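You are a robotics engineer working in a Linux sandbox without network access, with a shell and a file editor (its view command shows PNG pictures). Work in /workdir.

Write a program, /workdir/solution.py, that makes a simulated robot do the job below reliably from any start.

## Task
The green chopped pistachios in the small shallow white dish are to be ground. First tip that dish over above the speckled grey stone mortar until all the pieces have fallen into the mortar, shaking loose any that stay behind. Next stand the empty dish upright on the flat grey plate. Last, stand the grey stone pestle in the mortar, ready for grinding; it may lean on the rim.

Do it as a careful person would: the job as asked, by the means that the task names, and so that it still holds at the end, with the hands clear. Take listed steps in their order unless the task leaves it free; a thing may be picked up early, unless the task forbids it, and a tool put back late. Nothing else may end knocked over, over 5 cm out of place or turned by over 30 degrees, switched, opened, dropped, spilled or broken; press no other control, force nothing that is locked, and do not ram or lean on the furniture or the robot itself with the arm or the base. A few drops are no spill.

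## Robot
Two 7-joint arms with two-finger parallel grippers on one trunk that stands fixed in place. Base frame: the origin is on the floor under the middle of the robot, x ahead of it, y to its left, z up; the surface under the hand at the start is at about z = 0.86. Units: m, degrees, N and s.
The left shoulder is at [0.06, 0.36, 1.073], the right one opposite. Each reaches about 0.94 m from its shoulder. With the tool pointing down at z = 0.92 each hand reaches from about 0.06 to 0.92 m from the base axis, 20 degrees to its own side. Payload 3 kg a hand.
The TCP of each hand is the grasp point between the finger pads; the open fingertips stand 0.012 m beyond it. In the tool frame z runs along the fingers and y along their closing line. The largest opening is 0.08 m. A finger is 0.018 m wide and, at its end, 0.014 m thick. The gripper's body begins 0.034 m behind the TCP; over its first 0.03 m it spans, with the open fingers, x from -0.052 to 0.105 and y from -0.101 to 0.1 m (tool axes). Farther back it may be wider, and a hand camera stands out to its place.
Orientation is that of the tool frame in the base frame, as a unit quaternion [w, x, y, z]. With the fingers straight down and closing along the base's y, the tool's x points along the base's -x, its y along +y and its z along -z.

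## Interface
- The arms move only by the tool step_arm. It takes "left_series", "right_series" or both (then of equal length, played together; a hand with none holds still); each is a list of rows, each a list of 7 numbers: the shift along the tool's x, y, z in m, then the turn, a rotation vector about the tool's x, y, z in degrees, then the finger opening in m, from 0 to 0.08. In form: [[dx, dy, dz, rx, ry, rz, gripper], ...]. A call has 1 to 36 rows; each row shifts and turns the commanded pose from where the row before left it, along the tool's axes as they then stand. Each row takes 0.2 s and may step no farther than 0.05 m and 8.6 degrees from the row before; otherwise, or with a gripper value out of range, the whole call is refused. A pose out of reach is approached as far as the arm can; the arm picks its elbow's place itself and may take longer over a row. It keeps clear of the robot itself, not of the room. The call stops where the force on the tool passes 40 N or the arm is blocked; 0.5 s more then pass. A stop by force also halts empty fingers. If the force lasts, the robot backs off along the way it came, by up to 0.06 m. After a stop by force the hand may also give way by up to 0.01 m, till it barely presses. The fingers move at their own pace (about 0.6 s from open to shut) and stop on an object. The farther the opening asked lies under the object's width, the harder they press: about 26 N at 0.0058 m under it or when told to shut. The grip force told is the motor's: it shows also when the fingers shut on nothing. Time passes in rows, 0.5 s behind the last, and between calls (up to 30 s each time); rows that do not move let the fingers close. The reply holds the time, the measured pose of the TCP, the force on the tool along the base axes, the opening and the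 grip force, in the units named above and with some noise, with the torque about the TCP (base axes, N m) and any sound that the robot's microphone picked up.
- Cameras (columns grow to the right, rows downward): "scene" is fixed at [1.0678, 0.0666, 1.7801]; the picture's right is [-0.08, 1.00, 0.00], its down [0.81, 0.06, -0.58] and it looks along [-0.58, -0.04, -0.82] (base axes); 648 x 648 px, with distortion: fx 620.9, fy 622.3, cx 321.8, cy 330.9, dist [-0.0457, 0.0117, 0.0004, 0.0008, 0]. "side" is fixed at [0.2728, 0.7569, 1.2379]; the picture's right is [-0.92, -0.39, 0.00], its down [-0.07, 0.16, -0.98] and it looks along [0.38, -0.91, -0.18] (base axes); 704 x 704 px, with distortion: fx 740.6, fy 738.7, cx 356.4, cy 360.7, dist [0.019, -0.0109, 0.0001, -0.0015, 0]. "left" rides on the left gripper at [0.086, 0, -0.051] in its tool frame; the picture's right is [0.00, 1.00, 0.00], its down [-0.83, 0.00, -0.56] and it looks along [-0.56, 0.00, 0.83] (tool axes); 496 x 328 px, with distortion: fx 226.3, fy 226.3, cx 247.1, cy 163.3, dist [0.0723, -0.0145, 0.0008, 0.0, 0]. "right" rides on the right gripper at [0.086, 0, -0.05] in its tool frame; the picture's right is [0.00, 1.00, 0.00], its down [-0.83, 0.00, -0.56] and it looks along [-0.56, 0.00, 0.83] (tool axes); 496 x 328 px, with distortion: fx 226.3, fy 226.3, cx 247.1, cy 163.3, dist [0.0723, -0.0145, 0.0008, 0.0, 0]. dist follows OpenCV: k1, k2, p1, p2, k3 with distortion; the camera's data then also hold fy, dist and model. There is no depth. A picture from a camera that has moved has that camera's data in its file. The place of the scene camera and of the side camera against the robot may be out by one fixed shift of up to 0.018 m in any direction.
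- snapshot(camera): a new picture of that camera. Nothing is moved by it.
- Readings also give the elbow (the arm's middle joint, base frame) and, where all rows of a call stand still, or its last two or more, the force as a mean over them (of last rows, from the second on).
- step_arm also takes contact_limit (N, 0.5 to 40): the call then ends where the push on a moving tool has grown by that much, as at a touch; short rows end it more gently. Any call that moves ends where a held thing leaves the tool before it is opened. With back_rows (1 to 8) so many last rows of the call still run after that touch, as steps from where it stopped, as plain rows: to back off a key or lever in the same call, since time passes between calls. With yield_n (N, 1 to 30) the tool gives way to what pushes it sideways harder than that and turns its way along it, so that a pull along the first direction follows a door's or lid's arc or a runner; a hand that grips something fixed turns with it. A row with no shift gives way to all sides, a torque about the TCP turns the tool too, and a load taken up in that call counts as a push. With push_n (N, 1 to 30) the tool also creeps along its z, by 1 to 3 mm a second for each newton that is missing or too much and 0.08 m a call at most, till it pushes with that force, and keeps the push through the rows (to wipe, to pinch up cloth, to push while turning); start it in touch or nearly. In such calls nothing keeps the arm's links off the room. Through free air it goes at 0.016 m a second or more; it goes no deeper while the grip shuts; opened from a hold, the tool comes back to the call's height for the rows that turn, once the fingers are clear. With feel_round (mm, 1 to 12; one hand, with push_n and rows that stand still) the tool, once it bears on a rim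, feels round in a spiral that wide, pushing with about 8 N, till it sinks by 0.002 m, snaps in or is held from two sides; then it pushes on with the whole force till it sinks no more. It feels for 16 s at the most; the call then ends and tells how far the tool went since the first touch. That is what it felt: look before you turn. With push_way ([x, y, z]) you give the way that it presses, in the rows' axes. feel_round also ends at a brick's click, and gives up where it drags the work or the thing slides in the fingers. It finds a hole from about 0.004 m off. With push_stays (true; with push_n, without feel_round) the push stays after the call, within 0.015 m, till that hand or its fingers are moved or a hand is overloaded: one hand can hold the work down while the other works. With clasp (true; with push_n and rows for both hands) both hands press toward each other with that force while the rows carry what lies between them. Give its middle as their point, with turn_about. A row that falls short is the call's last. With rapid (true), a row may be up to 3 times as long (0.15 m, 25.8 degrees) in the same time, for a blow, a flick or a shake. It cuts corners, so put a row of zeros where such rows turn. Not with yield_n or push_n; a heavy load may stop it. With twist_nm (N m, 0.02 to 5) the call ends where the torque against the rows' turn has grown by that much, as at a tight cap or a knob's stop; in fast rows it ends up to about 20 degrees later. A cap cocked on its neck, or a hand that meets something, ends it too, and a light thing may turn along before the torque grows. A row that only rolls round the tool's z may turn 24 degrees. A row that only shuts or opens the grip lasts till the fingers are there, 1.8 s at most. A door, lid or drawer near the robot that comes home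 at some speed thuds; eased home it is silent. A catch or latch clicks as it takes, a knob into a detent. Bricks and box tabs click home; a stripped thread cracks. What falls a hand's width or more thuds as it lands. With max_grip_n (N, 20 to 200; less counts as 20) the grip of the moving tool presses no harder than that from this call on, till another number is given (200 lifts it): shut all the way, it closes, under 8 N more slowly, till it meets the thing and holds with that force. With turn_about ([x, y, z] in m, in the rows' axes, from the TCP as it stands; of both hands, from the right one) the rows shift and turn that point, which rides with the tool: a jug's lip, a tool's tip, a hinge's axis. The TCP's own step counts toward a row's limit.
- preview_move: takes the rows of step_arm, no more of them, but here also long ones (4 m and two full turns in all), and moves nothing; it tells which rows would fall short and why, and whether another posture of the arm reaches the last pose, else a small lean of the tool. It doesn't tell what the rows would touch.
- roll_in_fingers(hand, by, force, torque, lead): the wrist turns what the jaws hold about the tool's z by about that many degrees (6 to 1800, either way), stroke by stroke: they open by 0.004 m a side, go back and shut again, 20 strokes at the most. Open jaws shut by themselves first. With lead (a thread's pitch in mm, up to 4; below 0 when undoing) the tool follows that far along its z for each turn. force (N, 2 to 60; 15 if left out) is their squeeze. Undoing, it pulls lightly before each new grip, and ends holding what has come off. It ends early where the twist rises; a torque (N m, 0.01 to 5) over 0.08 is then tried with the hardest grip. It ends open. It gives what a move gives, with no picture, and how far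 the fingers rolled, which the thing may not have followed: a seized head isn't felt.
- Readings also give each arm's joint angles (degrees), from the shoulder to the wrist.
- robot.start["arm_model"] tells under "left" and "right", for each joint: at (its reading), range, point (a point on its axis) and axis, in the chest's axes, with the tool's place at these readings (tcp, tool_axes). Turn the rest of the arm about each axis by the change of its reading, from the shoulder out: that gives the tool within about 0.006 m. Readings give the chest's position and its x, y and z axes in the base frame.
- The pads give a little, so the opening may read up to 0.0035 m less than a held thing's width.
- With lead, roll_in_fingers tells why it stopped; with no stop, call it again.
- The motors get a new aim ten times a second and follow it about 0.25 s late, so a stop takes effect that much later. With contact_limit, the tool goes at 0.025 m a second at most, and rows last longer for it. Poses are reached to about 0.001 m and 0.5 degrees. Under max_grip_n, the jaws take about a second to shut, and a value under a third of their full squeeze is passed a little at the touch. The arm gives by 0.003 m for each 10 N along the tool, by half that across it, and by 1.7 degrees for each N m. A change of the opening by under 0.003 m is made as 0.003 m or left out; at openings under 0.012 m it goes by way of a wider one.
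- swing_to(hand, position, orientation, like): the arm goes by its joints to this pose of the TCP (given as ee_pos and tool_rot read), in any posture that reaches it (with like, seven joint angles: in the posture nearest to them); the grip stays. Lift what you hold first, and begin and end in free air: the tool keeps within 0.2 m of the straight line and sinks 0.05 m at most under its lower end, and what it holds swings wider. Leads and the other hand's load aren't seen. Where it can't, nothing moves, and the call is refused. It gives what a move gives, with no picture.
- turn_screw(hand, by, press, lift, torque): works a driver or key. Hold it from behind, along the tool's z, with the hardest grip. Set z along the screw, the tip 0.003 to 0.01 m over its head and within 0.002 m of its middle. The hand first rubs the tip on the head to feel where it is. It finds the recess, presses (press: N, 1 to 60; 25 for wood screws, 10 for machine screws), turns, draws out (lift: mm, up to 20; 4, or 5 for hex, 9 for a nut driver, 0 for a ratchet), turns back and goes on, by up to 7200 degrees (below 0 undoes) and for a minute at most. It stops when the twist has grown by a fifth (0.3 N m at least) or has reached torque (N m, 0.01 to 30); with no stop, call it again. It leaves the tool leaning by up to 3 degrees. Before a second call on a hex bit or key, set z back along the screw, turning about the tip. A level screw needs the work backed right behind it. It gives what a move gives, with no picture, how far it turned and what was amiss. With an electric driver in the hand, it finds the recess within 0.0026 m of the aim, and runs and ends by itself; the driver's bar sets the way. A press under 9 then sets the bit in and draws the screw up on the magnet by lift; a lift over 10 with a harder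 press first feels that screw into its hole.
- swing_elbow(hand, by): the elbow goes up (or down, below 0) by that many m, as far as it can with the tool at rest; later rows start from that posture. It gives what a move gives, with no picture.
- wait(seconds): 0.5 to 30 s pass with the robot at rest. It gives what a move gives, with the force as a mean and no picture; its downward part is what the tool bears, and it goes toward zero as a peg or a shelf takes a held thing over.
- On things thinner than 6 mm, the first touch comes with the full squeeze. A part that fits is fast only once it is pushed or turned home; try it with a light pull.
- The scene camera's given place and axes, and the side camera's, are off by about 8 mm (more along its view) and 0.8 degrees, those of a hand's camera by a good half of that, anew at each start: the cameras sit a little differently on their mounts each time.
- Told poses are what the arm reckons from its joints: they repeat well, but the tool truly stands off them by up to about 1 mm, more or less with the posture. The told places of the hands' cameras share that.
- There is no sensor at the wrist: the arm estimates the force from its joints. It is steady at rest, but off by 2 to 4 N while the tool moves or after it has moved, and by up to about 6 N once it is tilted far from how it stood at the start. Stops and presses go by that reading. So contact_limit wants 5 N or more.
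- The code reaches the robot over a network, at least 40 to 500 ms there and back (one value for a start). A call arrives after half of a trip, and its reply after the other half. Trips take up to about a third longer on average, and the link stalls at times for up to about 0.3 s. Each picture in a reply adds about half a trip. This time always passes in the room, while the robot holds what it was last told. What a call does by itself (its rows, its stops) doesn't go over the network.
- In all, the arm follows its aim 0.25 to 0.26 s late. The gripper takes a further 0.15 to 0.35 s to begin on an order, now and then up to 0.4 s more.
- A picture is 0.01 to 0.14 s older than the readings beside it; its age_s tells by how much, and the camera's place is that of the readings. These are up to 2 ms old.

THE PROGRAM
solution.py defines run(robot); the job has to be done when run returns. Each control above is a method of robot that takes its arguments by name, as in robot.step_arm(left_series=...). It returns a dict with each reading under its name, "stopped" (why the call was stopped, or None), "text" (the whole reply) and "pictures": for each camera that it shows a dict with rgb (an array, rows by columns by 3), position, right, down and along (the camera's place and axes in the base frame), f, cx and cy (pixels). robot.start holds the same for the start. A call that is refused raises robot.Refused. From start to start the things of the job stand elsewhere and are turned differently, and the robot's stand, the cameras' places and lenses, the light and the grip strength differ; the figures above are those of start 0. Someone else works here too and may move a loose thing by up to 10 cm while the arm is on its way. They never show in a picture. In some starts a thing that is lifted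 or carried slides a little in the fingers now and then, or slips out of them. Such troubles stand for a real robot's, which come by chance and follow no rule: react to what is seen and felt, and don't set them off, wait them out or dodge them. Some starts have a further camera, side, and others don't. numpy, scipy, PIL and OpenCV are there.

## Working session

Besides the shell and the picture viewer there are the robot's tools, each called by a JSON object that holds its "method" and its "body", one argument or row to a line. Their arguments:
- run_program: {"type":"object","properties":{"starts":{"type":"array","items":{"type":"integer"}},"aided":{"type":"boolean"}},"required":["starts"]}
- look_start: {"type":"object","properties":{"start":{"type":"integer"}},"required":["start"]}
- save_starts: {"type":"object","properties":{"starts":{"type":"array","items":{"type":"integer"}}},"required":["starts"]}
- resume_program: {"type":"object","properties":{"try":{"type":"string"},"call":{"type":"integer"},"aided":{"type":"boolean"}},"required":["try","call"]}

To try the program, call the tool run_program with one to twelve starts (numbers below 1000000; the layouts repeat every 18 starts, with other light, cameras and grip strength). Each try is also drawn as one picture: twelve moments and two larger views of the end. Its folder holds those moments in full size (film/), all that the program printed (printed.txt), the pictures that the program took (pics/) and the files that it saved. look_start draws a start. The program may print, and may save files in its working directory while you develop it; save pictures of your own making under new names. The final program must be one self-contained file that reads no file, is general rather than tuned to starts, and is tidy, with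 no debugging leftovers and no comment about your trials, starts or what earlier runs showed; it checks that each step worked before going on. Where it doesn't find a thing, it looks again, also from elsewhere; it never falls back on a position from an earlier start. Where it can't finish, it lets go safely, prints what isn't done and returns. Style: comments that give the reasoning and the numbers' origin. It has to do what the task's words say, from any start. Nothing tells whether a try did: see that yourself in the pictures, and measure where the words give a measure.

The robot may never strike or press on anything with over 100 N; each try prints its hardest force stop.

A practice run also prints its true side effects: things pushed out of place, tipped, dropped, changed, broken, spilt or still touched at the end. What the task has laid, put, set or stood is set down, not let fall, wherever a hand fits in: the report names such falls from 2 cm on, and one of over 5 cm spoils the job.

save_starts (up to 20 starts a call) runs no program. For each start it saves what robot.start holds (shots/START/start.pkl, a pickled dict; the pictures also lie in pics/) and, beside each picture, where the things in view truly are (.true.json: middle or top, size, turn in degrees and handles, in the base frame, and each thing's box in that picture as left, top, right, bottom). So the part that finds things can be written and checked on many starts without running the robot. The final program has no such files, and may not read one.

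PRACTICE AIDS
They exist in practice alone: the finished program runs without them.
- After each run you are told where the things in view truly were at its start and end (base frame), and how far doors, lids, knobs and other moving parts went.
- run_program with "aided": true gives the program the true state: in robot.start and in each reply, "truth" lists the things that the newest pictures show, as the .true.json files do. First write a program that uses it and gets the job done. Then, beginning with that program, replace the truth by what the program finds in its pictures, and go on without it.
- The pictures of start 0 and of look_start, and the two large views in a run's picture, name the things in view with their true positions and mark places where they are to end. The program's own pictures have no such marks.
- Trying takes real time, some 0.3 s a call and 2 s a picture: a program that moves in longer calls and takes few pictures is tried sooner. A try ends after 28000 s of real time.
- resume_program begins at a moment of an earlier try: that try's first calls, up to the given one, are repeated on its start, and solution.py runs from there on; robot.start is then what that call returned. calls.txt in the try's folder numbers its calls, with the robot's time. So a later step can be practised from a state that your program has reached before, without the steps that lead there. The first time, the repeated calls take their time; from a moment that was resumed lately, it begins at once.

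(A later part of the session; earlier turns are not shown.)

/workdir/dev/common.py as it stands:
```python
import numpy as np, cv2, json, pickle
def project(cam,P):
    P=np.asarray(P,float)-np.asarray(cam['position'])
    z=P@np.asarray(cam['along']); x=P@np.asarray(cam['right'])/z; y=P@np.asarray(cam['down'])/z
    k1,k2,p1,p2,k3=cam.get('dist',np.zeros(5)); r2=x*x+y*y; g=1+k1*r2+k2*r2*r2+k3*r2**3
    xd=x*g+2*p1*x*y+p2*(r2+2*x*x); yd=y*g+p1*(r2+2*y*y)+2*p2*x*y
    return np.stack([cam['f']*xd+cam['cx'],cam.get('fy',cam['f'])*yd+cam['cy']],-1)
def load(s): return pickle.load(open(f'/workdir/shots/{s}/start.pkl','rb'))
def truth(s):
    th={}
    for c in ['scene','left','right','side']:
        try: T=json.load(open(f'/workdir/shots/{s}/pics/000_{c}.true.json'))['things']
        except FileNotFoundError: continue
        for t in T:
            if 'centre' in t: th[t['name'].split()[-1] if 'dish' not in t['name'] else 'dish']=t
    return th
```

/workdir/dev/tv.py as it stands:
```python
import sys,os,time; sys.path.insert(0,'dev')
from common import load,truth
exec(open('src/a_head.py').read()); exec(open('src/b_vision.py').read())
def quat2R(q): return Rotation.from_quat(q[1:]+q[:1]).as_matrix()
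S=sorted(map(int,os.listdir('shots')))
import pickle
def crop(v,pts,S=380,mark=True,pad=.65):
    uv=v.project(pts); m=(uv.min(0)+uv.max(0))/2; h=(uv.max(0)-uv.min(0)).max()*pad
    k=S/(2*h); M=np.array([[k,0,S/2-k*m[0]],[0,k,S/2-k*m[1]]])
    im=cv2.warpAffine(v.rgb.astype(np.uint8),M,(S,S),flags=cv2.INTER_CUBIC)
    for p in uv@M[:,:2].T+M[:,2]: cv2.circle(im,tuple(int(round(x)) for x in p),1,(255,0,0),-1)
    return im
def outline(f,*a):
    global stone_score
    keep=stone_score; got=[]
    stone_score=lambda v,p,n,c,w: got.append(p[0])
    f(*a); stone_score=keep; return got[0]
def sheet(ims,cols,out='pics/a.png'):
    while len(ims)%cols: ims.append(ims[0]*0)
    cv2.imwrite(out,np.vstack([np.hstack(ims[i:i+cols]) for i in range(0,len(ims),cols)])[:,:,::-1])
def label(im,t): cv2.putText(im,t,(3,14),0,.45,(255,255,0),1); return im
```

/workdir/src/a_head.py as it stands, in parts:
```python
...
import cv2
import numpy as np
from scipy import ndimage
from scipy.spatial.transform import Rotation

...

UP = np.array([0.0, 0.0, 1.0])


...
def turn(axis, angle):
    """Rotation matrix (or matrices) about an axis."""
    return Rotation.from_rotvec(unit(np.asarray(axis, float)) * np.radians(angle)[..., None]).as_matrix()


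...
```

View /workdir/start0/pics/000_scene.png

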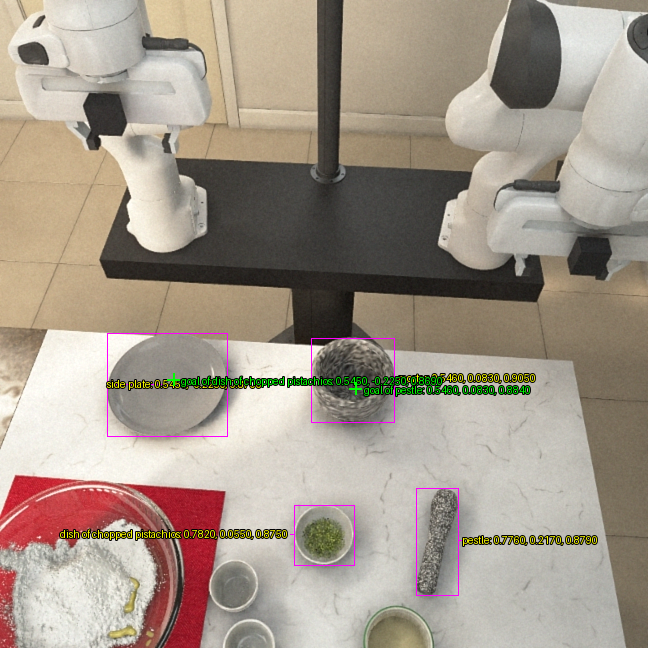

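```bash
cd /workdir; ls runs/002_start0 runs/002_start0/pics runs/003_start0/pics runs/004_start8/pics; cat dev/e1.py dev/e2.py; cat dev/tfind.py dev/tfind2.py; python3 -c "
import sys; sys.path.insert(0,'dev')
from common import *
s=load(0); print(s.keys()); import pprint; pprint.pprint(s['arm_model']); print(s['text'][:1500])
for i in range(18):
    t=truth(i); print(i,{k:(np.round(v['centre'][:2],3).tolist(),v.get('yaw',v.get('turn'))) for k,v in t.items()})
print(truth(0))
"
```

```text
runs/002_start0:
calls.txt
film
film.png
log.pkl
pics
printed.txt
solution.py

runs/002_start0/pics:
000_left.json
000_left.png
000_right.json
000_right.png
000_scene.json
000_scene.png
000_side.json
000_side.png
004_left.json
004_left.png
006_left.json
006_left.png
010_left.json
010_left.png
011_side.json
011_side.png
013_left.json
013_left.png
014_side.json
014_side.png
020_left.json
020_left.png
021_side.json
021_side.png
023_left.json
023_left.png
024_side.json
024_side.png
027_left.json
027_left.png
028_side.json
028_side.png
030_left.json
030_left.png
031_side.json
031_side.png
034_left.json
034_left.png
035_side.json
035_side.png
037_left.json
037_left.png
038_side.json
038_side.png
041_left.json
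041_left.png
042_side.json
042_side.png
044_left.json
044_left.png
045_side.json
045_side.png
048_scene.json
048_scene.png
049_left.json
049_left.png

runs/003_start0/pics:
000_left.json
000_left.png
000_right.json
000_right.png
000_scene.json
000_scene.png
000_side.json
000_side.png
006_left.json
006_left.png
011_left.json
011_left.png
016_left.json
016_left.png
021_left.json
021_left.png
026_left.json
026_left.png
031_left.json
031_left.png
036_left.json
036_left.png
041_left.json
041_left.png
046_left.json
046_left.png
051_left.json
051_left.png
056_left.json
056_left.png
061_left.json
061_left.png
064_left.json
064_left.png
066_left.json
066_left.png
070_left.json
070_left.png
073_left.json
073_left.png
074_side.json
074_side.png
080_left.json
080_left.png
081_side.json
081_side.png
083_left.json
083_left.png
084_side.json
084_side.png
087_left.json
087_left.png
088_side.json
088_side.png
092_left.json
092_left.png
093_side.json
093_side.png

runs/004_start8/pics:
000_left.json
000_left.png
000_right.json
000_right.png
000_scene.json
000_scene.png
000_side.json
000_side.png
006_left.json
006_left.png
008_left.json
008_left.png
011_left.json
011_left.png
015_left.json
015_left.png
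019_right.json
019_right.png
021_left.json
021_left.png
022_right.json
022_right.png
025_left.json
025_left.png
026_right.json
026_right.png
028_left.json
028_left.png
029_right.json
029_right.png
031_right.json
031_right.png
034_left.json
034_left.png
035_right.json
035_right.png
036_scene.json
036_scene.png
def run(robot):
    b=Bot(robot); T=dict(b.truth)
    d=np.array(T['dish']['centre']); m=np.array(T['mortar']['centre']); pl=np.array(T['plate']['centre'])
    b.go('right',([.42,-.42,1.25],DOWN))
    print(b.last['text'],list(b.last))
    # dish toward +u of the grip
    u=np.array([1.,-.45,0]);u/=np.linalg.norm(u); v=np.cross(UP,u)
    # tool y = -u : x = y cross z
    y=-u; z=-UP; R0=np.c_[np.cross(y,z),y,z]
    print('x axis',R0[:,0])
    R=rot(np.cross(UP,-u),15)@R0
    tcp=np.array([d[0],d[1],.887])-u*.0405
    b.go('left',(tcp-R[:,2]*.12,R),grip=.028)
    rep=b.snap('left','above'); print(rep['text'],list(rep))
    b.go('left',(tcp-R[:,2]*.03,R)); b.snap('left','near')
    b.go('left',(tcp,R),dp=.008,contact_limit=8)
    b.play('left',[b.pose('left')],grip=0); b.snap('left','grip'); b.snap('side'); print(b.truth['dish'])
    b.go('left',(tcp+UP*.04,R),dp=.01); b.snap('left','lift'); b.snap('side');print(b.truth['dish'])
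    b.go('left',(tcp+UP*.15,R),dp=.02)
    pd=-R0[:,0]  # pour away from camera
    ax=np.cross(UP,pd)
    lip0=np.array([d[0],d[1],.89])+pd*.0425
    def at(th,lip):
        Q=rot(ax,th); return lip+Q@(tcp-lip0),Q@R
    L=np.array([m[0],m[1],1.0])
    b.go('left',at(0,L+UP*.03),dp=.025)
    for th in (30,50,65,80,90,100):
        b.play('left',[at(t,L) for t in np.arange(b.th if hasattr(b,'th') else 0,th+1,5)]); b.th=th
        b.snap('left',f'th{th}'); b.snap('side'); print(th,b.truth['dish'],b.last['text'].split('\n')[-1])
    for th in (110,120):
        L=L+UP*.02
        b.go('left',at(th,L),dp=.01,da=5)
        b.snap('left',f'th{th}'); b.snap('side'); print(th,b.truth['dish'])
    b.go('left',at(60,L),at(0,L+UP*.02)); b.snap('scene'); b.snap('left'); print(b.truth)
    b.save()
def run(robot):
    b=Bot(robot); T=dict(b.truth)
    m=np.array(T['mortar']['centre'])
    u=np.array([1.,-.45,0]);u/=np.linalg.norm(u)
    y=-u; z=-UP; R0=np.c_[np.cross(y,z),y,z]
    first=True
    for al,be,h in [(15,0,.890),(15,0,.893),(22,0,.890),(8,0,.890),(15,18,.891),(15,0,.887)]:
        d=np.array(b.truth['dish']['centre'])
        R=rot(np.cross(UP,-u),al)@R0@rot([0,1,0],-be)
        tcp=np.array([d[0],d[1],h])-u*(.041+(h-.889)*np.tan(np.radians(al)))
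        if first: b.go('left',(tcp+UP*.12,R),grip=.02); first=False
        print('=====',al,be,h,R[:,0],R[:,2])
        b.go('left',(tcp+UP*.025,R),(tcp,R),dp=.01)
        b.play('left',[b.pose('left')],grip=0)
        b.go('left',(tcp+UP*.025,R),dp=.006); b.snap('left'); D=b.truth['dish']; print('##',np.round(np.array(D['centre'])-b.pose('left')[0]-(d-tcp),4),D['tilt'],D['yaw'])
        b.go('left',(tcp+UP*.002,R),dp=.006)
        b.play('left',[b.pose('left')],grip=.02)
        b.go('left',(tcp+UP*.03,R),dp=.01); b.snap('left'); print(b.truth['dish'])
    # pestle
    P=b.truth['pestle']; c=np.array(P['centre']); a=np.array(P['handles'][0])-c; a[2]=0; a/=np.linalg.norm(a)
    x=-a; z=-UP; R0=np.c_[x,np.cross(z,x),z]; R=rot(np.cross(UP,a),15)@R0
    tcp=c+a*.035; tcp[2]=.879
    b.go('left',(b.pose('left')[0]+UP*.1,b.pose('left')[1]),(tcp+UP*.13,R),grip=.06); b.snap('left')
    b.go('left',(tcp+UP*.04,R)); b.snap('left')
    b.go('left',(tcp,R),dp=.01); b.play('left',[b.pose('left')],grip=0); b.snap('left');print(b.truth['pestle']); print(robot.wait(seconds=.5)['left_force'])
    b.go('left',(tcp+UP*.04,R),dp=.008); b.snap('left'); b.snap('side');print(b.truth['pestle']);print(robot.wait(seconds=.5)['left_force'])
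    b.go('left',(tcp+UP*.18,R),dp=.02)
    bulb=c-a*.056
    Q=rot(np.cross(a,UP),56)
    for dz in (.10,.03):
        B=np.array([m[0],m[1],.9045+dz])
        b.go('left',(B+Q@(tcp-bulb),Q@R),dp=.02,da=5); b.snap('left'); b.snap('side');print(b.truth['pestle'])
    B=np.array([m[0],m[1],.9045-.01])
    b.go('left',(B+Q@(tcp-bulb),Q@R),dp=.004,contact_limit=6); b.snap('left'); b.snap('side');print(b.truth['pestle'],B+Q@(tcp-bulb))
    b.play('left',[b.pose('left')],grip=.05)
    p,R=b.pose('left'); b.go('left',(p-R[:,2]*.06,R),(p-R[:,2]*.06+UP*.1,R),dp=.015); b.snap('left'); b.snap('side');print(b.truth['pestle'])
    b.save()
exec(open('dev/tv.py').read())
import pickle
out=[]
part=int(sys.argv[1])
for s in S[part::2]:
    d=load(s); T=truth(s)
    for c,pic in d['pictures'].items():
        v=View(pic)
        if c in('left','right'):
            R=quat2R(d[c+'_tool_rot']); p=np.array(d[c+'_ee_pos']); sh,_=camera_shift(v,p,R,d[c+'_width']); v=View(pic,R@sh)
            for sg in(-1,1): v.hide(lattice((-.01,.01),(sg*.039,sg*.058),(-.006,.013))@R.T+p); v.hide(lattice((-.011,.011),(sg*.048,sg*.07),(-.03,-.003))@R.T+p)
        for n,f in(('mortar',find_mortar),('plate',find_plate),('pestle',find_pestle),('dish',find_pistachios)):
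            t0=time.time(); x,q=f(v); tr=np.array(T[n]['centre']); vis=bool(v.sample(tr[None])[0][0])
            if x is None: x=np.zeros(3)
            dy=0
            if n=='pestle': dy=(x[2]-T[n]['yaw'])%360-180
            out.append((s,c,n,vis,(x[:2]-tr[:2])*1000,dy,q,time.time()-t0))
            if n=='dish':
                t0=time.time(); x,q=find_dish(v,x,.02); out.append((s,c,'rim',vis,(x[:2]-tr[:2])*1000,0,q,time.time()-t0))
pickle.dump(out,open(f'/tmp/f{part}.pkl','wb'))
import pickle,numpy as np
o=pickle.load(open('/tmp/f0.pkl','rb'))+pickle.load(open('/tmp/f1.pkl','rb'))
for n in('mortar','plate','pestle','dish','rim'):
    for c in('scene','side','left','right'):
        r=[x for x in o if x[1]==c and x[2]==n]; e=np.array([np.linalg.norm(x[4]) for x in r]); q=np.array([x[6] for x in r]); ok=e<(70 if c in('scene','side') else 25)
        vis=np.array([x[3] for x in r]); fl=np.array([abs(x[5])>30 for x in r])
        if not ok.any(): continue
        print(f"{n:6} {c:5} vis {vis.sum()} ok {ok.sum()} flip {(fl&ok).sum()} err med {np.median(e[ok]):.1f} max {e[ok].max():.1f} bias {np.mean([x[4] for x,k in zip(r,ok) if k],0).round(1)} q ok {np.percentile(q[ok],[0,10,50]).round(2)} bad {np.sort(q[~ok])[::-1][:4].round(2)} t {np.mean([x[7] for x in r]):.2f}", [x[0] for x,k,w in sorted(zip(r,ok,vis),key=lambda a:-a[0][6]) if not k][:4])
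dict_keys(['stopped', 'text', 't', 'left_ee_pos', 'left_tool_rot', 'left_force', 'left_wrist_torque', 'left_width', 'left_grip_force', 'left_joint angles', 'left_elbow', 'right_ee_pos', 'right_tool_rot', 'right_force', 'right_wrist_torque', 'right_width', 'right_grip_force', 'right_joint angles', 'right_elbow', 'chest position', 'chest axes', 'pictures', 'arm_model'])
{'left': {'at': [0.08, -11.58, 3.8, 109.08, 0.75, 82.41, 3.68],
          'axis': [[0.0, 0.0, -1.0],
                   [0.0015, 1.0, 0.0],
                   [0.2008, -0.0003, -0.9796],
                   [0.0663, 0.9977, 0.0133],
                   [-0.9893, 0.064, 0.1309],
                   [0.0646, 0.9979, 0.0003],
                   [-0.0012, -0.0002, 1.0]],
          'point': [[0.06, 0.36, 0.0],
                    [0.06, 0.36, 0.0],
                    [-0.0035, 0.3601, 0.3096],
                    [0.0772, 0.3545, 0.3261],
                    [0.4678, 0.3281, 0.3576],
                    [0.4678, 0.3281, 0.3576],
                    [0.5557, 0.3225, 0.2507]],
          'range': [[-164.0, 164.0],
                    [-99.0, 99.0],
                    [-164.0, 164.0],
                    [6.0, 174.0],
                    [-164.0, 164.0],
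                    [-33.0, 179.0],
                    [-209.0, 119.0]],
          'slides': [False, False, False, False, False, False, False],
          'tcp': [0.5558, 0.3225, 0.1507],
          'tool_axes': [[-1.0, 0.0005, -0.0012],
                        [0.0005, 1.0, 0.0002],
                        [0.0012, 0.0002, -1.0]]},
 'right': {'at': [8.92, -15.86, 10.15, 98.8, 2.75, 96.91, 19.04],
           'axis': [[0.0, 0.0, 1.0],
                    [-0.155, 0.9879, 0.0],
                    [-0.2699, -0.0423, 0.9619],
                    [-0.32, 0.9462, -0.0481],
                    [0.9388, 0.3235, 0.1186],
                    [-0.3258, 0.9455, -0.0006],
                    [-0.0014, -0.0011, -1.0]],
           'point': [[0.06, -0.36, 0.0],
                     [0.06, -0.36, 0.0],
                     [-0.0253, -0.3734, 0.304],
                     [0.0496, -0.3469, 0.3262],
                     [0.3996, -0.2221, 0.4535],
                     [0.3996, -0.2221, 0.4535],
                     [0.4826, -0.1935, 0.3464]],
           'range': [[-164.0, 164.0],
                     [-99.0, 99.0],
                     [-164.0, 164.0],
                     [6.0, 174.0],
                     [-164.0, 164.0],
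                     [-33.0, 179.0],
                     [-209.0, 119.0]],
           'slides': [False, False, False, False, False, False, False],
           'tcp': [0.4825, -0.1936, 0.2464],
           'tool_axes': [[-1.0, 0.0005, 0.0014],
                         [0.0005, 1.0, -0.0011],
                         [-0.0014, -0.0011, -1.0]]}}
t: 0.0
left_ee_pos: [0.5559, 0.3222, 1.2237]
left_tool_rot: [0.001, 0.0, 1.0, 0.0]
left_force: [0.0, 0.0, 0.0]
left_wrist_torque: [0.0, 0.0, 0.0]
left_width: 0.0799
left_grip_force: 0.1
left_joint angles: [0.1, -11.6, 3.8, 109.1, 0.8, 82.4, 3.7]
left_elbow: [0.0771, 0.3539, 1.3989]
right_ee_pos: [0.4825, -0.1939, 1.3192]
right_tool_rot: [-0.001, 0.0, 1.0, -0.001]
right_force: [0.0, 0.0, 0.0]
right_wrist_torque: [0.0, 0.0, 0.0]
right_width: 0.0799
right_grip_force: 0.1
right_joint angles: [8.9, -15.9, 10.1, 98.8, 2.7, 96.9, 19.0]
right_elbow: [0.0501, -0.3468, 1.3989]
chest position: [-0.0, 0.0002, 1.0729]
chest axes: [[1.0, -0.0002, 0.0], [0.0002, 1.0, 0.0], [0.0, 0.0, 1.0]]
0 {'dish': ([0.782, 0.055], 9.0), 'mortar': ([0.546, 0.083], 17.0), 'plate': ([0.545, -0.225], 159.0), 'pestle': ([0.776, 0.217], 166.0)}
1 {'dish': ([0.902, 0.285], 21.0), 'mortar': ([0.542, 0.06], -108.0), 'plate': ([0.542, -0.156], -80.0), 'pestle': ([0.706, 0.179], -96.0)}
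2 {'dish': ([0.871, 0.272], 4.0), 'mortar': ([0.602, 0.093], 108.0), 'plate': ([0.652, -0.226], -101.0), 'pestle': ([0.581, 0.333], -28.0)}
3 {'dish': ([0.85, 0.273], -162.0), 'mortar': ([0.74, 0.001], -70.0), 'plate': ([0.55, -0.383], -101.0), 'pestle': ([0.555, 0.139], 59.0)}
4 {'dish': ([0.667, 0.215], -106.0), 'mortar': ([0.666, -0.002], -156.0), 'plate': ([0.569, -0.244], 74.0), 'pestle': ([0.834, 0.261], 39.0), 'bowl': ([0.9, -0.3], -90.0)}
5 {'dish': ([0.818, 0.208], 172.0), 'mortar': ([0.606, 0.013], -178.0), 'plate': ([0.544, -0.257], -168.0), 'pestle': ([0.749, 0.064], -74.0)}
6 {'dish': ([0.819, 0.074], -20.0), 'mortar': ([0.638, 0.018], 175.0), 'plate': ([0.605, -0.3], -173.0), 'pestle': ([0.876, 0.247], -159.0)}
7 {'dish': ([0.764, 0.158], 7.0), 'mortar': ([0.6, 0.083], 178.0), 'plate': ([0.593, -0.269], 72.0), 'pestle': ([0.859, 0.324], 24.0)}
8 {'dish': ([0.727, 0.062], 16.0), 'mortar': ([0.565, -0.019], 82.0), 'plate': ([0.558, -0.267], -122.0), 'pestle': ([0.583, 0.19], -17.0)}
9 {'dish': ([0.818, 0.084], 0.0), 'mortar': ([0.536, 0.036], 77.0), 'plate': ([0.575, -0.351], 24.0), 'pestle': ([0.551, 0.351], 52.0)}
10 {'dish': ([0.922, 0.275], -134.0), 'mortar': ([0.543, -0.009], 126.0), 'plate': ([0.572, -0.285], -156.0), 'pestle': ([0.694, 0.042], 91.0)}
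11 {'dish': ([0.861, 0.221], -135.0), 'mortar': ([0.686, 0.021], 170.0), 'plate': ([0.611, -0.3], 88.0), 'pestle': ([0.692, 0.172], 168.0)}
12 {'dish': ([0.923, 0.226], 108.0), 'mortar': ([0.762, 0.055], -61.0), 'plate': ([0.598, -0.368], 101.0), 'pestle': ([0.717, 0.338], -13.0)}
13 {'dish': ([0.801, 0.288], 100.0), 'mortar': ([0.671, 0.025], -119.0), 'plate': ([0.63, -0.246], 18.0), 'pestle': ([0.603, 0.384], 120.0)}
14 {'dish': ([0.709, 0.114], -4.0), 'mortar': ([0.558, 0.146], -168.0), 'plate': ([0.537, -0.203], 105.0), 'pestle': ([0.661, 0.326], -13.0), 'bowl': ([0.813, -0.061], -90.0)}
15 {'dish': ([0.907, 0.287], -47.0), 'mortar': ([0.787, 0.108], 20.0), 'plate': ([0.601, -0.173], -136.0), 'pestle': ([0.597, 0.374], 107.0)}
16 {'dish': ([0.769, 0.018], -91.0), 'mortar': ([0.608, 0.159], -170.0), 'plate': ([0.482, -0.375], 76.0), 'pestle': ([0.722, 0.216], 95.0), 'bowl': ([0.85, -0.35], -90.0)}
17 {'dish': ([0.781, 0.105], 132.0), 'mortar': ([0.605, 0.083], -164.0), 'plate': ([0.547, -0.174], 100.0), 'pestle': ([0.784, 0.28], 158.0)}
{'dish': {'name': 'dish of chopped pistachios', 'centre': [0.782, 0.055, 0.875], 'size': [0.085, 0.083, 0.03], 'yaw': 9.0, 'tilt': 0, 'foot_top_z': [0.86, 0.89], 'box': [146, 501, 217, 545]}, 'mortar': {'name': 'mortar', 'centre': [0.546, 0.083, 0.905], 'size': [0.13, 0.127, 0.09], 'yaw': 17.0, 'tilt': 0, 'foot_top_z': [0.86, 0.95], 'box': [291, 477, 416, 598]}, 'plate': {'name': 'side plate', 'centre': [0.545, -0.225, 0.87], 'size': [0.2, 0.197, 0.02], 'yaw': 159.0, 'tilt': 0, 'foot_top_z': [0.86, 0.88], 'box': [367, 452, 507, 502]}, 'pestle': {'name': 'pestle', 'centre': [0.776, 0.217, 0.879], 'size': [0.151, 0.039, 0.039], 'yaw': 166.0, 'tilt': 0, 'foot_top_z': [0.86, 0.899], 'handles': [[0.805, 0.209, 0.876]], 'box': [41, 556, 150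, 618]}}
```

```bash
cd /workdir; cat dev/mont.py; python3 dev/mont.py pics/m.png 4 1 - runs/002_start0/pics/0{04,06,10,13,20,27,34,37,41,44,49}_left.png runs/002_start0/pics/000_left.png
```

```text
import sys,glob
from PIL import Image, ImageDraw
# mont.py out cols scale crop(or -) files...
out,cols,sc,crop=sys.argv[1],int(sys.argv[2]),float(sys.argv[3]),sys.argv[4]
ims=[]
for f in sys.argv[5:]:
    im=Image.open(f).convert('RGB')
    if crop!='-': im=im.crop(eval(crop))
    im=im.resize((int(im.width*sc),int(im.height*sc)),Image.BICUBIC); ImageDraw.Draw(im).text((3,3),'/'.join(f.split('/')[1::2])[:40],fill=(255,0,0)); ims.append(im)
W=max(i.width for i in ims);H=max(i.height for i in ims)
M=Image.new('RGB',(W*cols,H*((len(ims)+cols-1)//cols)))
for k,i in enumerate(ims): M.paste(i,((k%cols)*W,(k//cols)*H))
M.save(out)
```

View /workdir/pics/m.png

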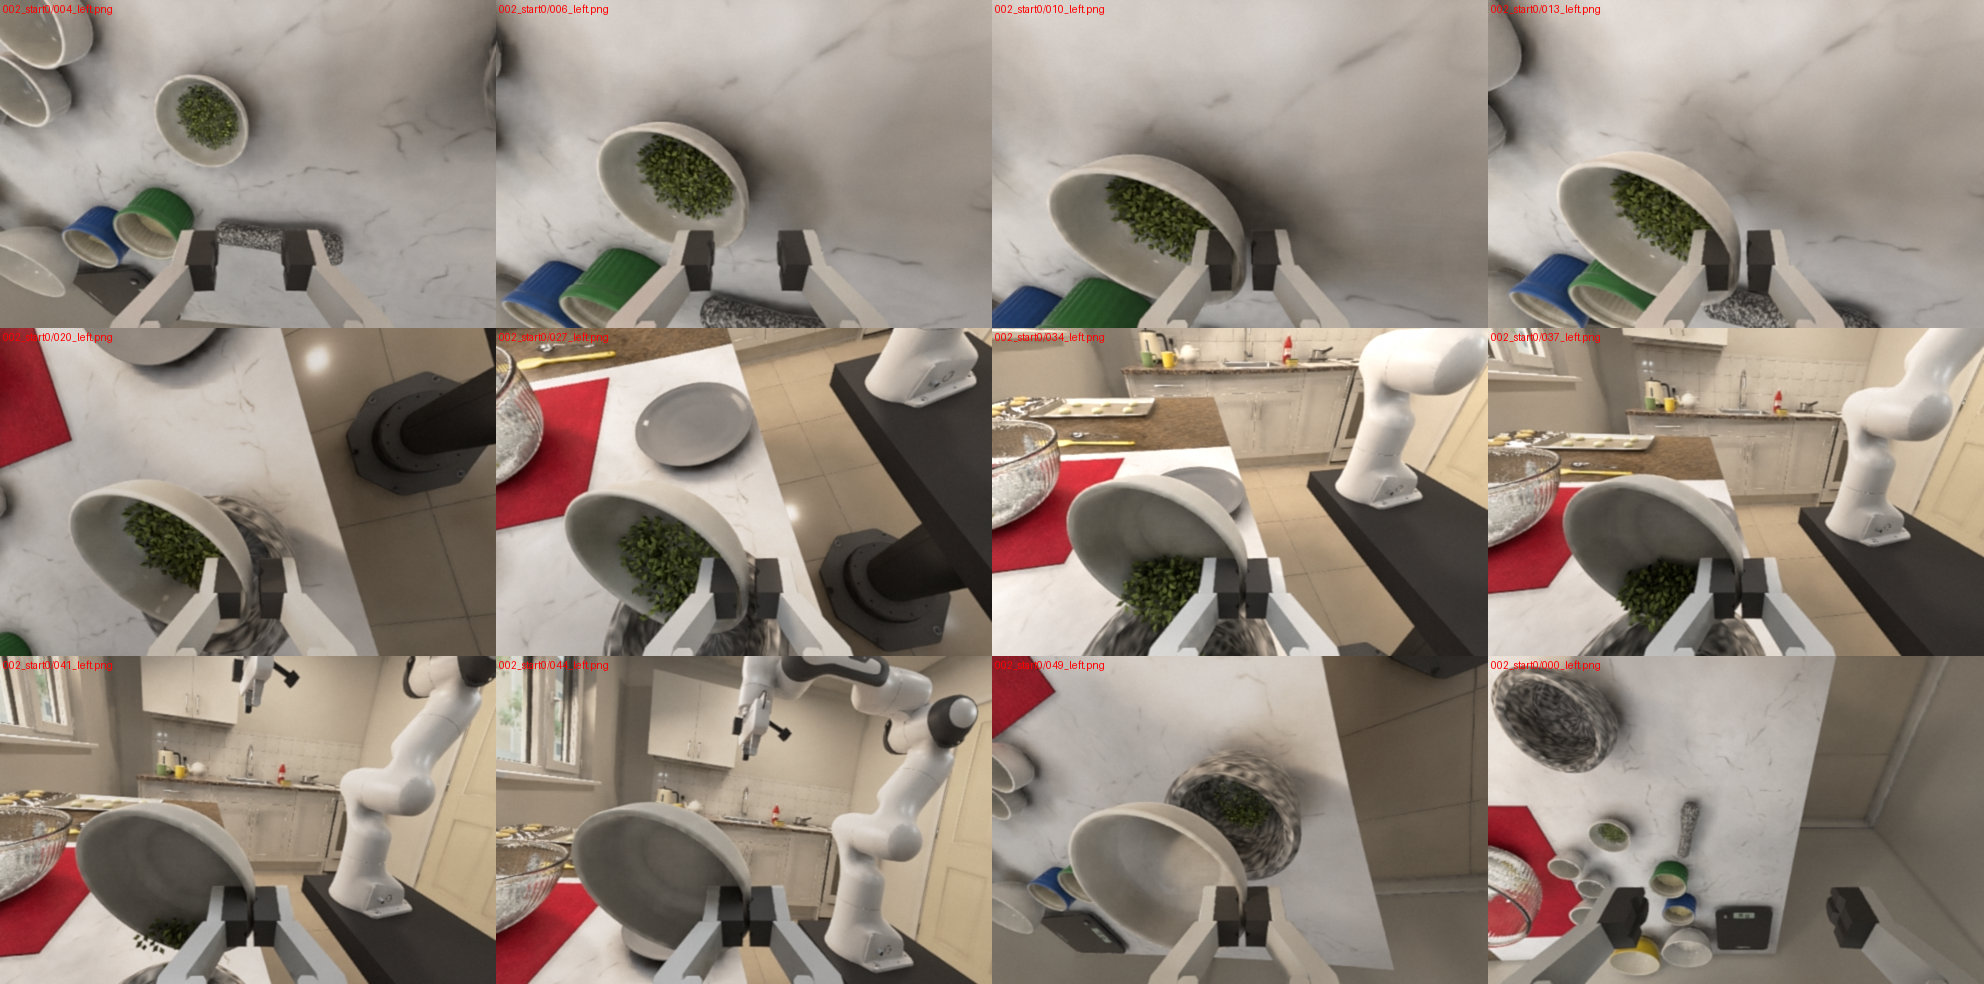

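```bash
cd /workdir; cat runs/002_start0/printed.txt | grep -E "^t=" | tail -12 | cut -c1-220; ls runs/002_start0/film; python3 dev/mont.py pics/m.png 3 0.9 - runs/002_start0/pics/0{11,35,45}_side.png runs/002_start0/film/*{07,09,10}*
```

```text
t=14.5 left p=[0.7445 0.0718 0.927 ] err=[-0.6  0.2  0. ] a=0.2 w=0.0081 gf=25.5 F=[2.5, 0.2, -2.0] q=[17.3, 36.3, 6.4, 92.4, -5.5, 36.6, 91.7] stop=None pics=[]
t=17.9 left p=[0.7449 0.0718 1.0363] err=[-0.2  0.2 -0.7] a=0.4 w=0.0078 gf=25.9 F=[1.1, 0.5, 0.0] q=[17.0, 28.8, 7.0, 87.9, -3.5, 48.4, 90.4] stop=None pics=[]
t=21.1 left p=[0.4919 0.0615 1.0267] err=[ 0.3  0.6 -0.3] a=0.2 w=0.0078 gf=25.6 F=[1.6, 1.1, -0.9] q=[23.3, -7.0, 11.7, 138.3, -2.6, 33.6, 103.0] stop=None pics=[]
t=23.4 left p=[0.4933 0.0638 1.019 ] err=[-0.  -0.9  0.3] a=0.4 w=0.0078 gf=26.0 F=[0.9, -0.3, -0.3] q=[26.5, -5.5, 3.2, 138.4, 48.3, 37.7, 62.6] stop=None pics=[]
t=26.6 left p=[0.4978 0.0733 1.0305] err=[ 0.9  0.7 -0.1] a=0.4 w=0.0078 gf=25.8 F=[-0.1, 2.2, -1.0] q=[23.9, -3.5, -2.6, 136.3, 68.0, 54.3, 48.0] stop=None pics=[]
t=29.5 left p=[0.5004 0.0803 1.0371] err=[-0.2 -0.5 -0.2] a=0.2 w=0.0078 gf=26.0 F=[1.9, 2.8, 1.1] q=[21.1, 0.0, -6.0, 135.2, 76.9, 68.2, 42.1] stop=None pics=[]
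t=32.5 left p=[0.5048 0.0912 1.0417] err=[-0.   1.   0.4] a=0.3 w=0.0078 gf=26.2 F=[0.4, 0.8, -0.3] q=[17.7, 5.2, -8.4, 134.2, 84.4, 82.8, 38.2] stop=None pics=[]
t=35.2 left p=[0.5079 0.0968 1.0423] err=[ 0.1 -0.1 -0.2] a=0.1 w=0.0024 gf=26.3 F=[-0.5, 1.7, 0.8] q=[15.4, 10.0, -8.9, 133.2, 88.8, 92.8, 36.9] stop=None pics=[]
t=38.0 left p=[0.5112 0.1032 1.0426] err=[ 0.3 -0.5  0.2] a=0.3 w=0.0024 gf=26.1 F=[-0.3, 0.3, -0.3] q=[13.0, 15.0, -8.7, 132.3, 93.0, 102.4, 36.0] stop=None pics=[]
t=40.6 left p=[0.5135 0.1103 1.0605] err=[-0.4 -0.  -0.5] a=0.5 w=0.0024 gf=26.8 F=[-1.4, 1.1, -1.0] q=[10.7, 17.6, -7.7, 131.9, 96.9, 111.2, 38.4] stop=None pics=[]
t=43.1 left p=[0.5169 0.1167 1.0783] err=[ 0.2  0.1 -0. ] a=0.5 w=0.0024 gf=26.1 F=[0.0, 1.2, -2.4] q=[8.7, 19.5, -6.0, 132.6, 102.7, 118.6, 40.6] stop=None pics=[]
t=48.9 left p=[0.4919 0.0611 1.0572] err=[0.3 0.2 0.2] a=0.5 w=0.0024 gf=26.0 F=[2.2, 1.3, -1.1] q=[15.0, -10.0, 19.9, 136.2, 0.7, 38.2, 100.0] stop=None pics=[]
00_0s.png
01_5s.png
02_11s.png
03_18s.png
04_23s.png
05_30s.png
06_30s.png
07_35s.png
08_41s.png
09_49s.png
10_49s.png
11_50s.png
```

View /workdir/pics/m.png

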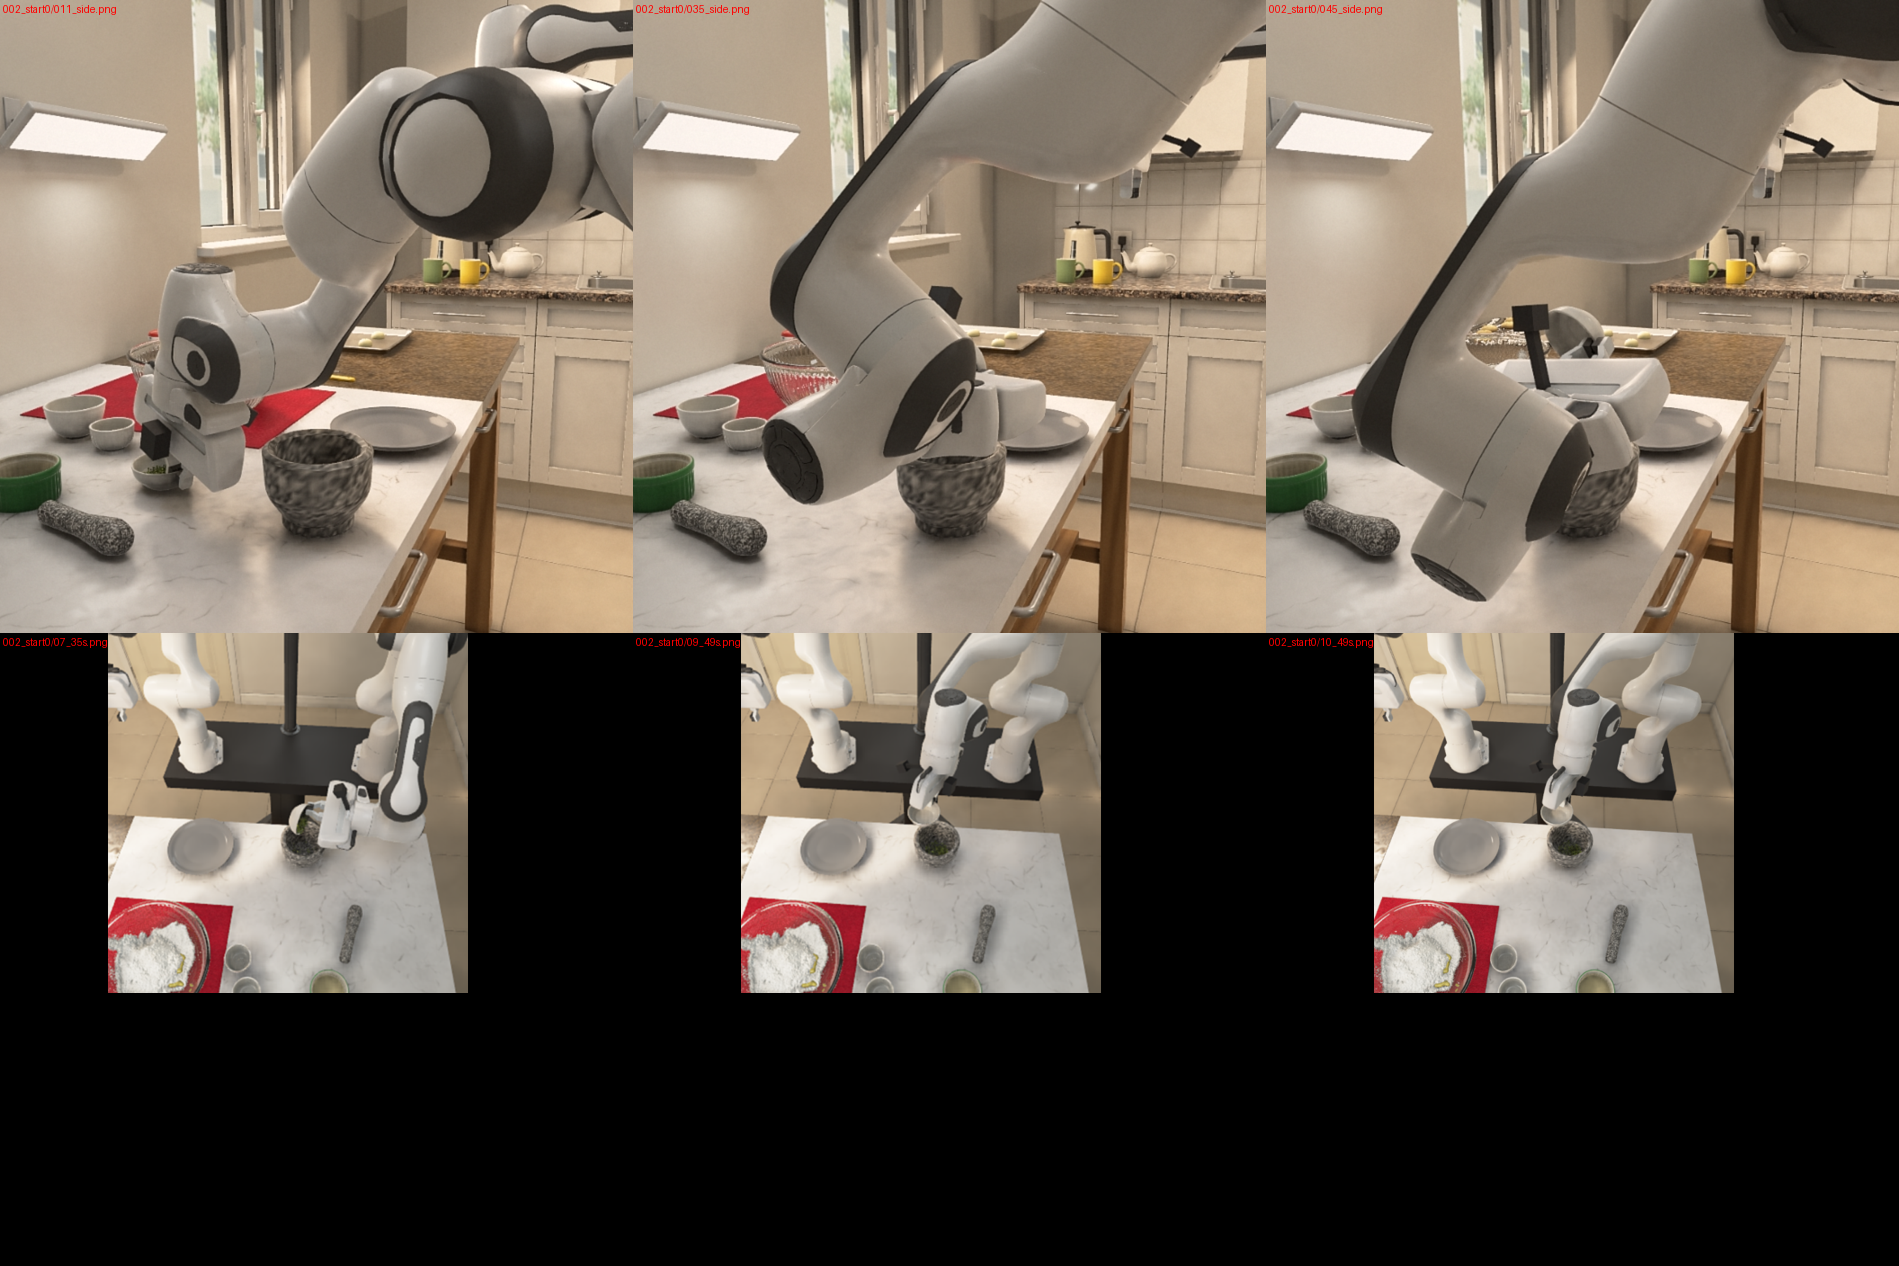

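```bash
cd /workdir; cat >> src/a_head.py <<'EOF'


def pose(rotation=np.eye(3), position=(0.0, 0.0, 0.0)):
    """4 x 4 transform(s); the arguments broadcast."""
    matrix = np.zeros(np.broadcast_shapes(np.shape(rotation)[:-2], np.shape(position)[:-1]) + (4, 4))
    matrix[..., :3, :3], matrix[..., :3, 3], matrix[..., 3, 3] = rotation, position, 1
    return matrix


def shift(position):
    return pose(position=position)


def spin(axis, angle):
    return pose(turn(axis, angle))


def carried(transform, points):
    """Points (n x 3) as moved by the transform(s)."""
    return points @ np.swapaxes(transform[..., :3, :3], -1, -2) + transform[..., None, :3, 3]


def rotation_vector(matrix):
    return Rotation.from_matrix(matrix[..., :3, :3]).as_rotvec(degrees=True)


def between(start, end, fractions):
    """Poses on the straight way from one pose to another."""
    fractions = np.asarray(fractions)[:, None]
    turned = Rotation.from_rotvec(fractions * rotation_vector(inv(start) @ end), degrees=True).as_matrix()
    return pose(start[:3, :3] @ turned, start[:3, 3] + fractions * (end - start)[:3, 3])


def twist(matrix):
    """The part of a rotation that is about the z axis."""
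    return np.degrees(np.arctan2(matrix[..., 1, 0] - matrix[..., 0, 1], matrix[..., 0, 0] + matrix[..., 1, 1]))
EOF
python3 - <<'EOF'
import re
s=open('/workdir/src/a_head.py').read()
s=s.replace("import numpy as np\n","import numpy as np\nfrom numpy.linalg import inv, norm\n").replace("np.linalg.norm","norm")
s=s.replace("UP = np.array([0.0, 0.0, 1.0])\n","X, Y, UP = np.eye(3)\n")
open('/workdir/src/a_head.py','w').write(s)
s=open('/workdir/src/b_vision.py').read().replace("np.linalg.norm","norm")
open('/workdir/src/b_vision.py','w').write(s)
EOF
python3 -c "import scipy,numpy,cv2,sys;print(scipy.__version__,numpy.__version__,cv2.__version__,sys.version)"
grep -n "preview\|short\|reach" runs/004_start8/printed.txt | cut -c1-900 | head
```

```text
1.16.1 2.3.5 4.12.0 3.13.15 (main, Aug  5 2026, 12:25:43) [GCC 15.3.0]
2:{'stopped': None, 'text': 'left hand would fall short: row 3, 4 (row 3: the arm is stretched; short by 0.072 m and 0.0 degrees; another posture of the arm reaches the last pose)', 'left hand would fall short': 'row 3, 4 (row 3: the arm is stretched; short by 0.072 m and 0.0 degrees; another posture of the arm reaches the last pose)', 'truth': [{'name': 'dish of chopped pistachios', 'centre': [0.727, 0.062, 0.875], 'size': [0.085, 0.083, 0.03], 'yaw': 16.0, 'tilt': 0, 'foot_top_z': [0.86, 0.89]}, {'name': 'mortar', 'centre': [0.565, -0.019, 0.905], 'size': [0.13, 0.127, 0.09], 'yaw': 82.0, 'tilt': 0, 'foot_top_z': [0.86, 0.95]}, {'name': 'side plate', 'centre': [0.558, -0.267, 0.87], 'size': [0.2, 0.197, 0.02], 'yaw': -122.0, 'tilt': 0, 'foot_top_z': [0.86, 0.88]}, {'name': 'pestle', 'centre': [0.583, 0.19, 0.879], 'size': [0.151, 0.039, 0.039], 'yaw': -17.0, 'tilt': 0, 'foot_top_z': [0
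3:{'stopped': None, 'text': 'every row is in reach', 'every row is in reach': '', 'truth': [{'name': 'dish of chopped pistachios', 'centre': [0.727, 0.062, 0.875], 'size': [0.085, 0.083, 0.03], 'yaw': 16.0, 'tilt': 0, 'foot_top_z': [0.86, 0.89]}, {'name': 'mortar', 'centre': [0.565, -0.019, 0.905], 'size': [0.13, 0.127, 0.09], 'yaw': 82.0, 'tilt': 0, 'foot_top_z': [0.86, 0.95]}, {'name': 'side plate', 'centre': [0.558, -0.267, 0.87], 'size': [0.2, 0.197, 0.02], 'yaw': -122.0, 'tilt': 0, 'foot_top_z': [0.86, 0.88]}, {'name': 'pestle', 'centre': [0.583, 0.19, 0.879], 'size': [0.151, 0.039, 0.039], 'yaw': -17.0, 'tilt': 0, 'foot_top_z': [0.86, 0.899], 'handles': [[0.555, 0.199, 0.876]]}, {'name': 'mortar', 'top': [0.565, -0.019, 0.884], 'size': [0.056, 0.056], 'yaw': 82.0}, {'name': 'mixing bowl', 'centre': [0.9, -0.35, 0.919], 'size': [0.28, 0.28, 0.115], 'yaw': -90.0, 'tilt': 0, 'foot_top
```

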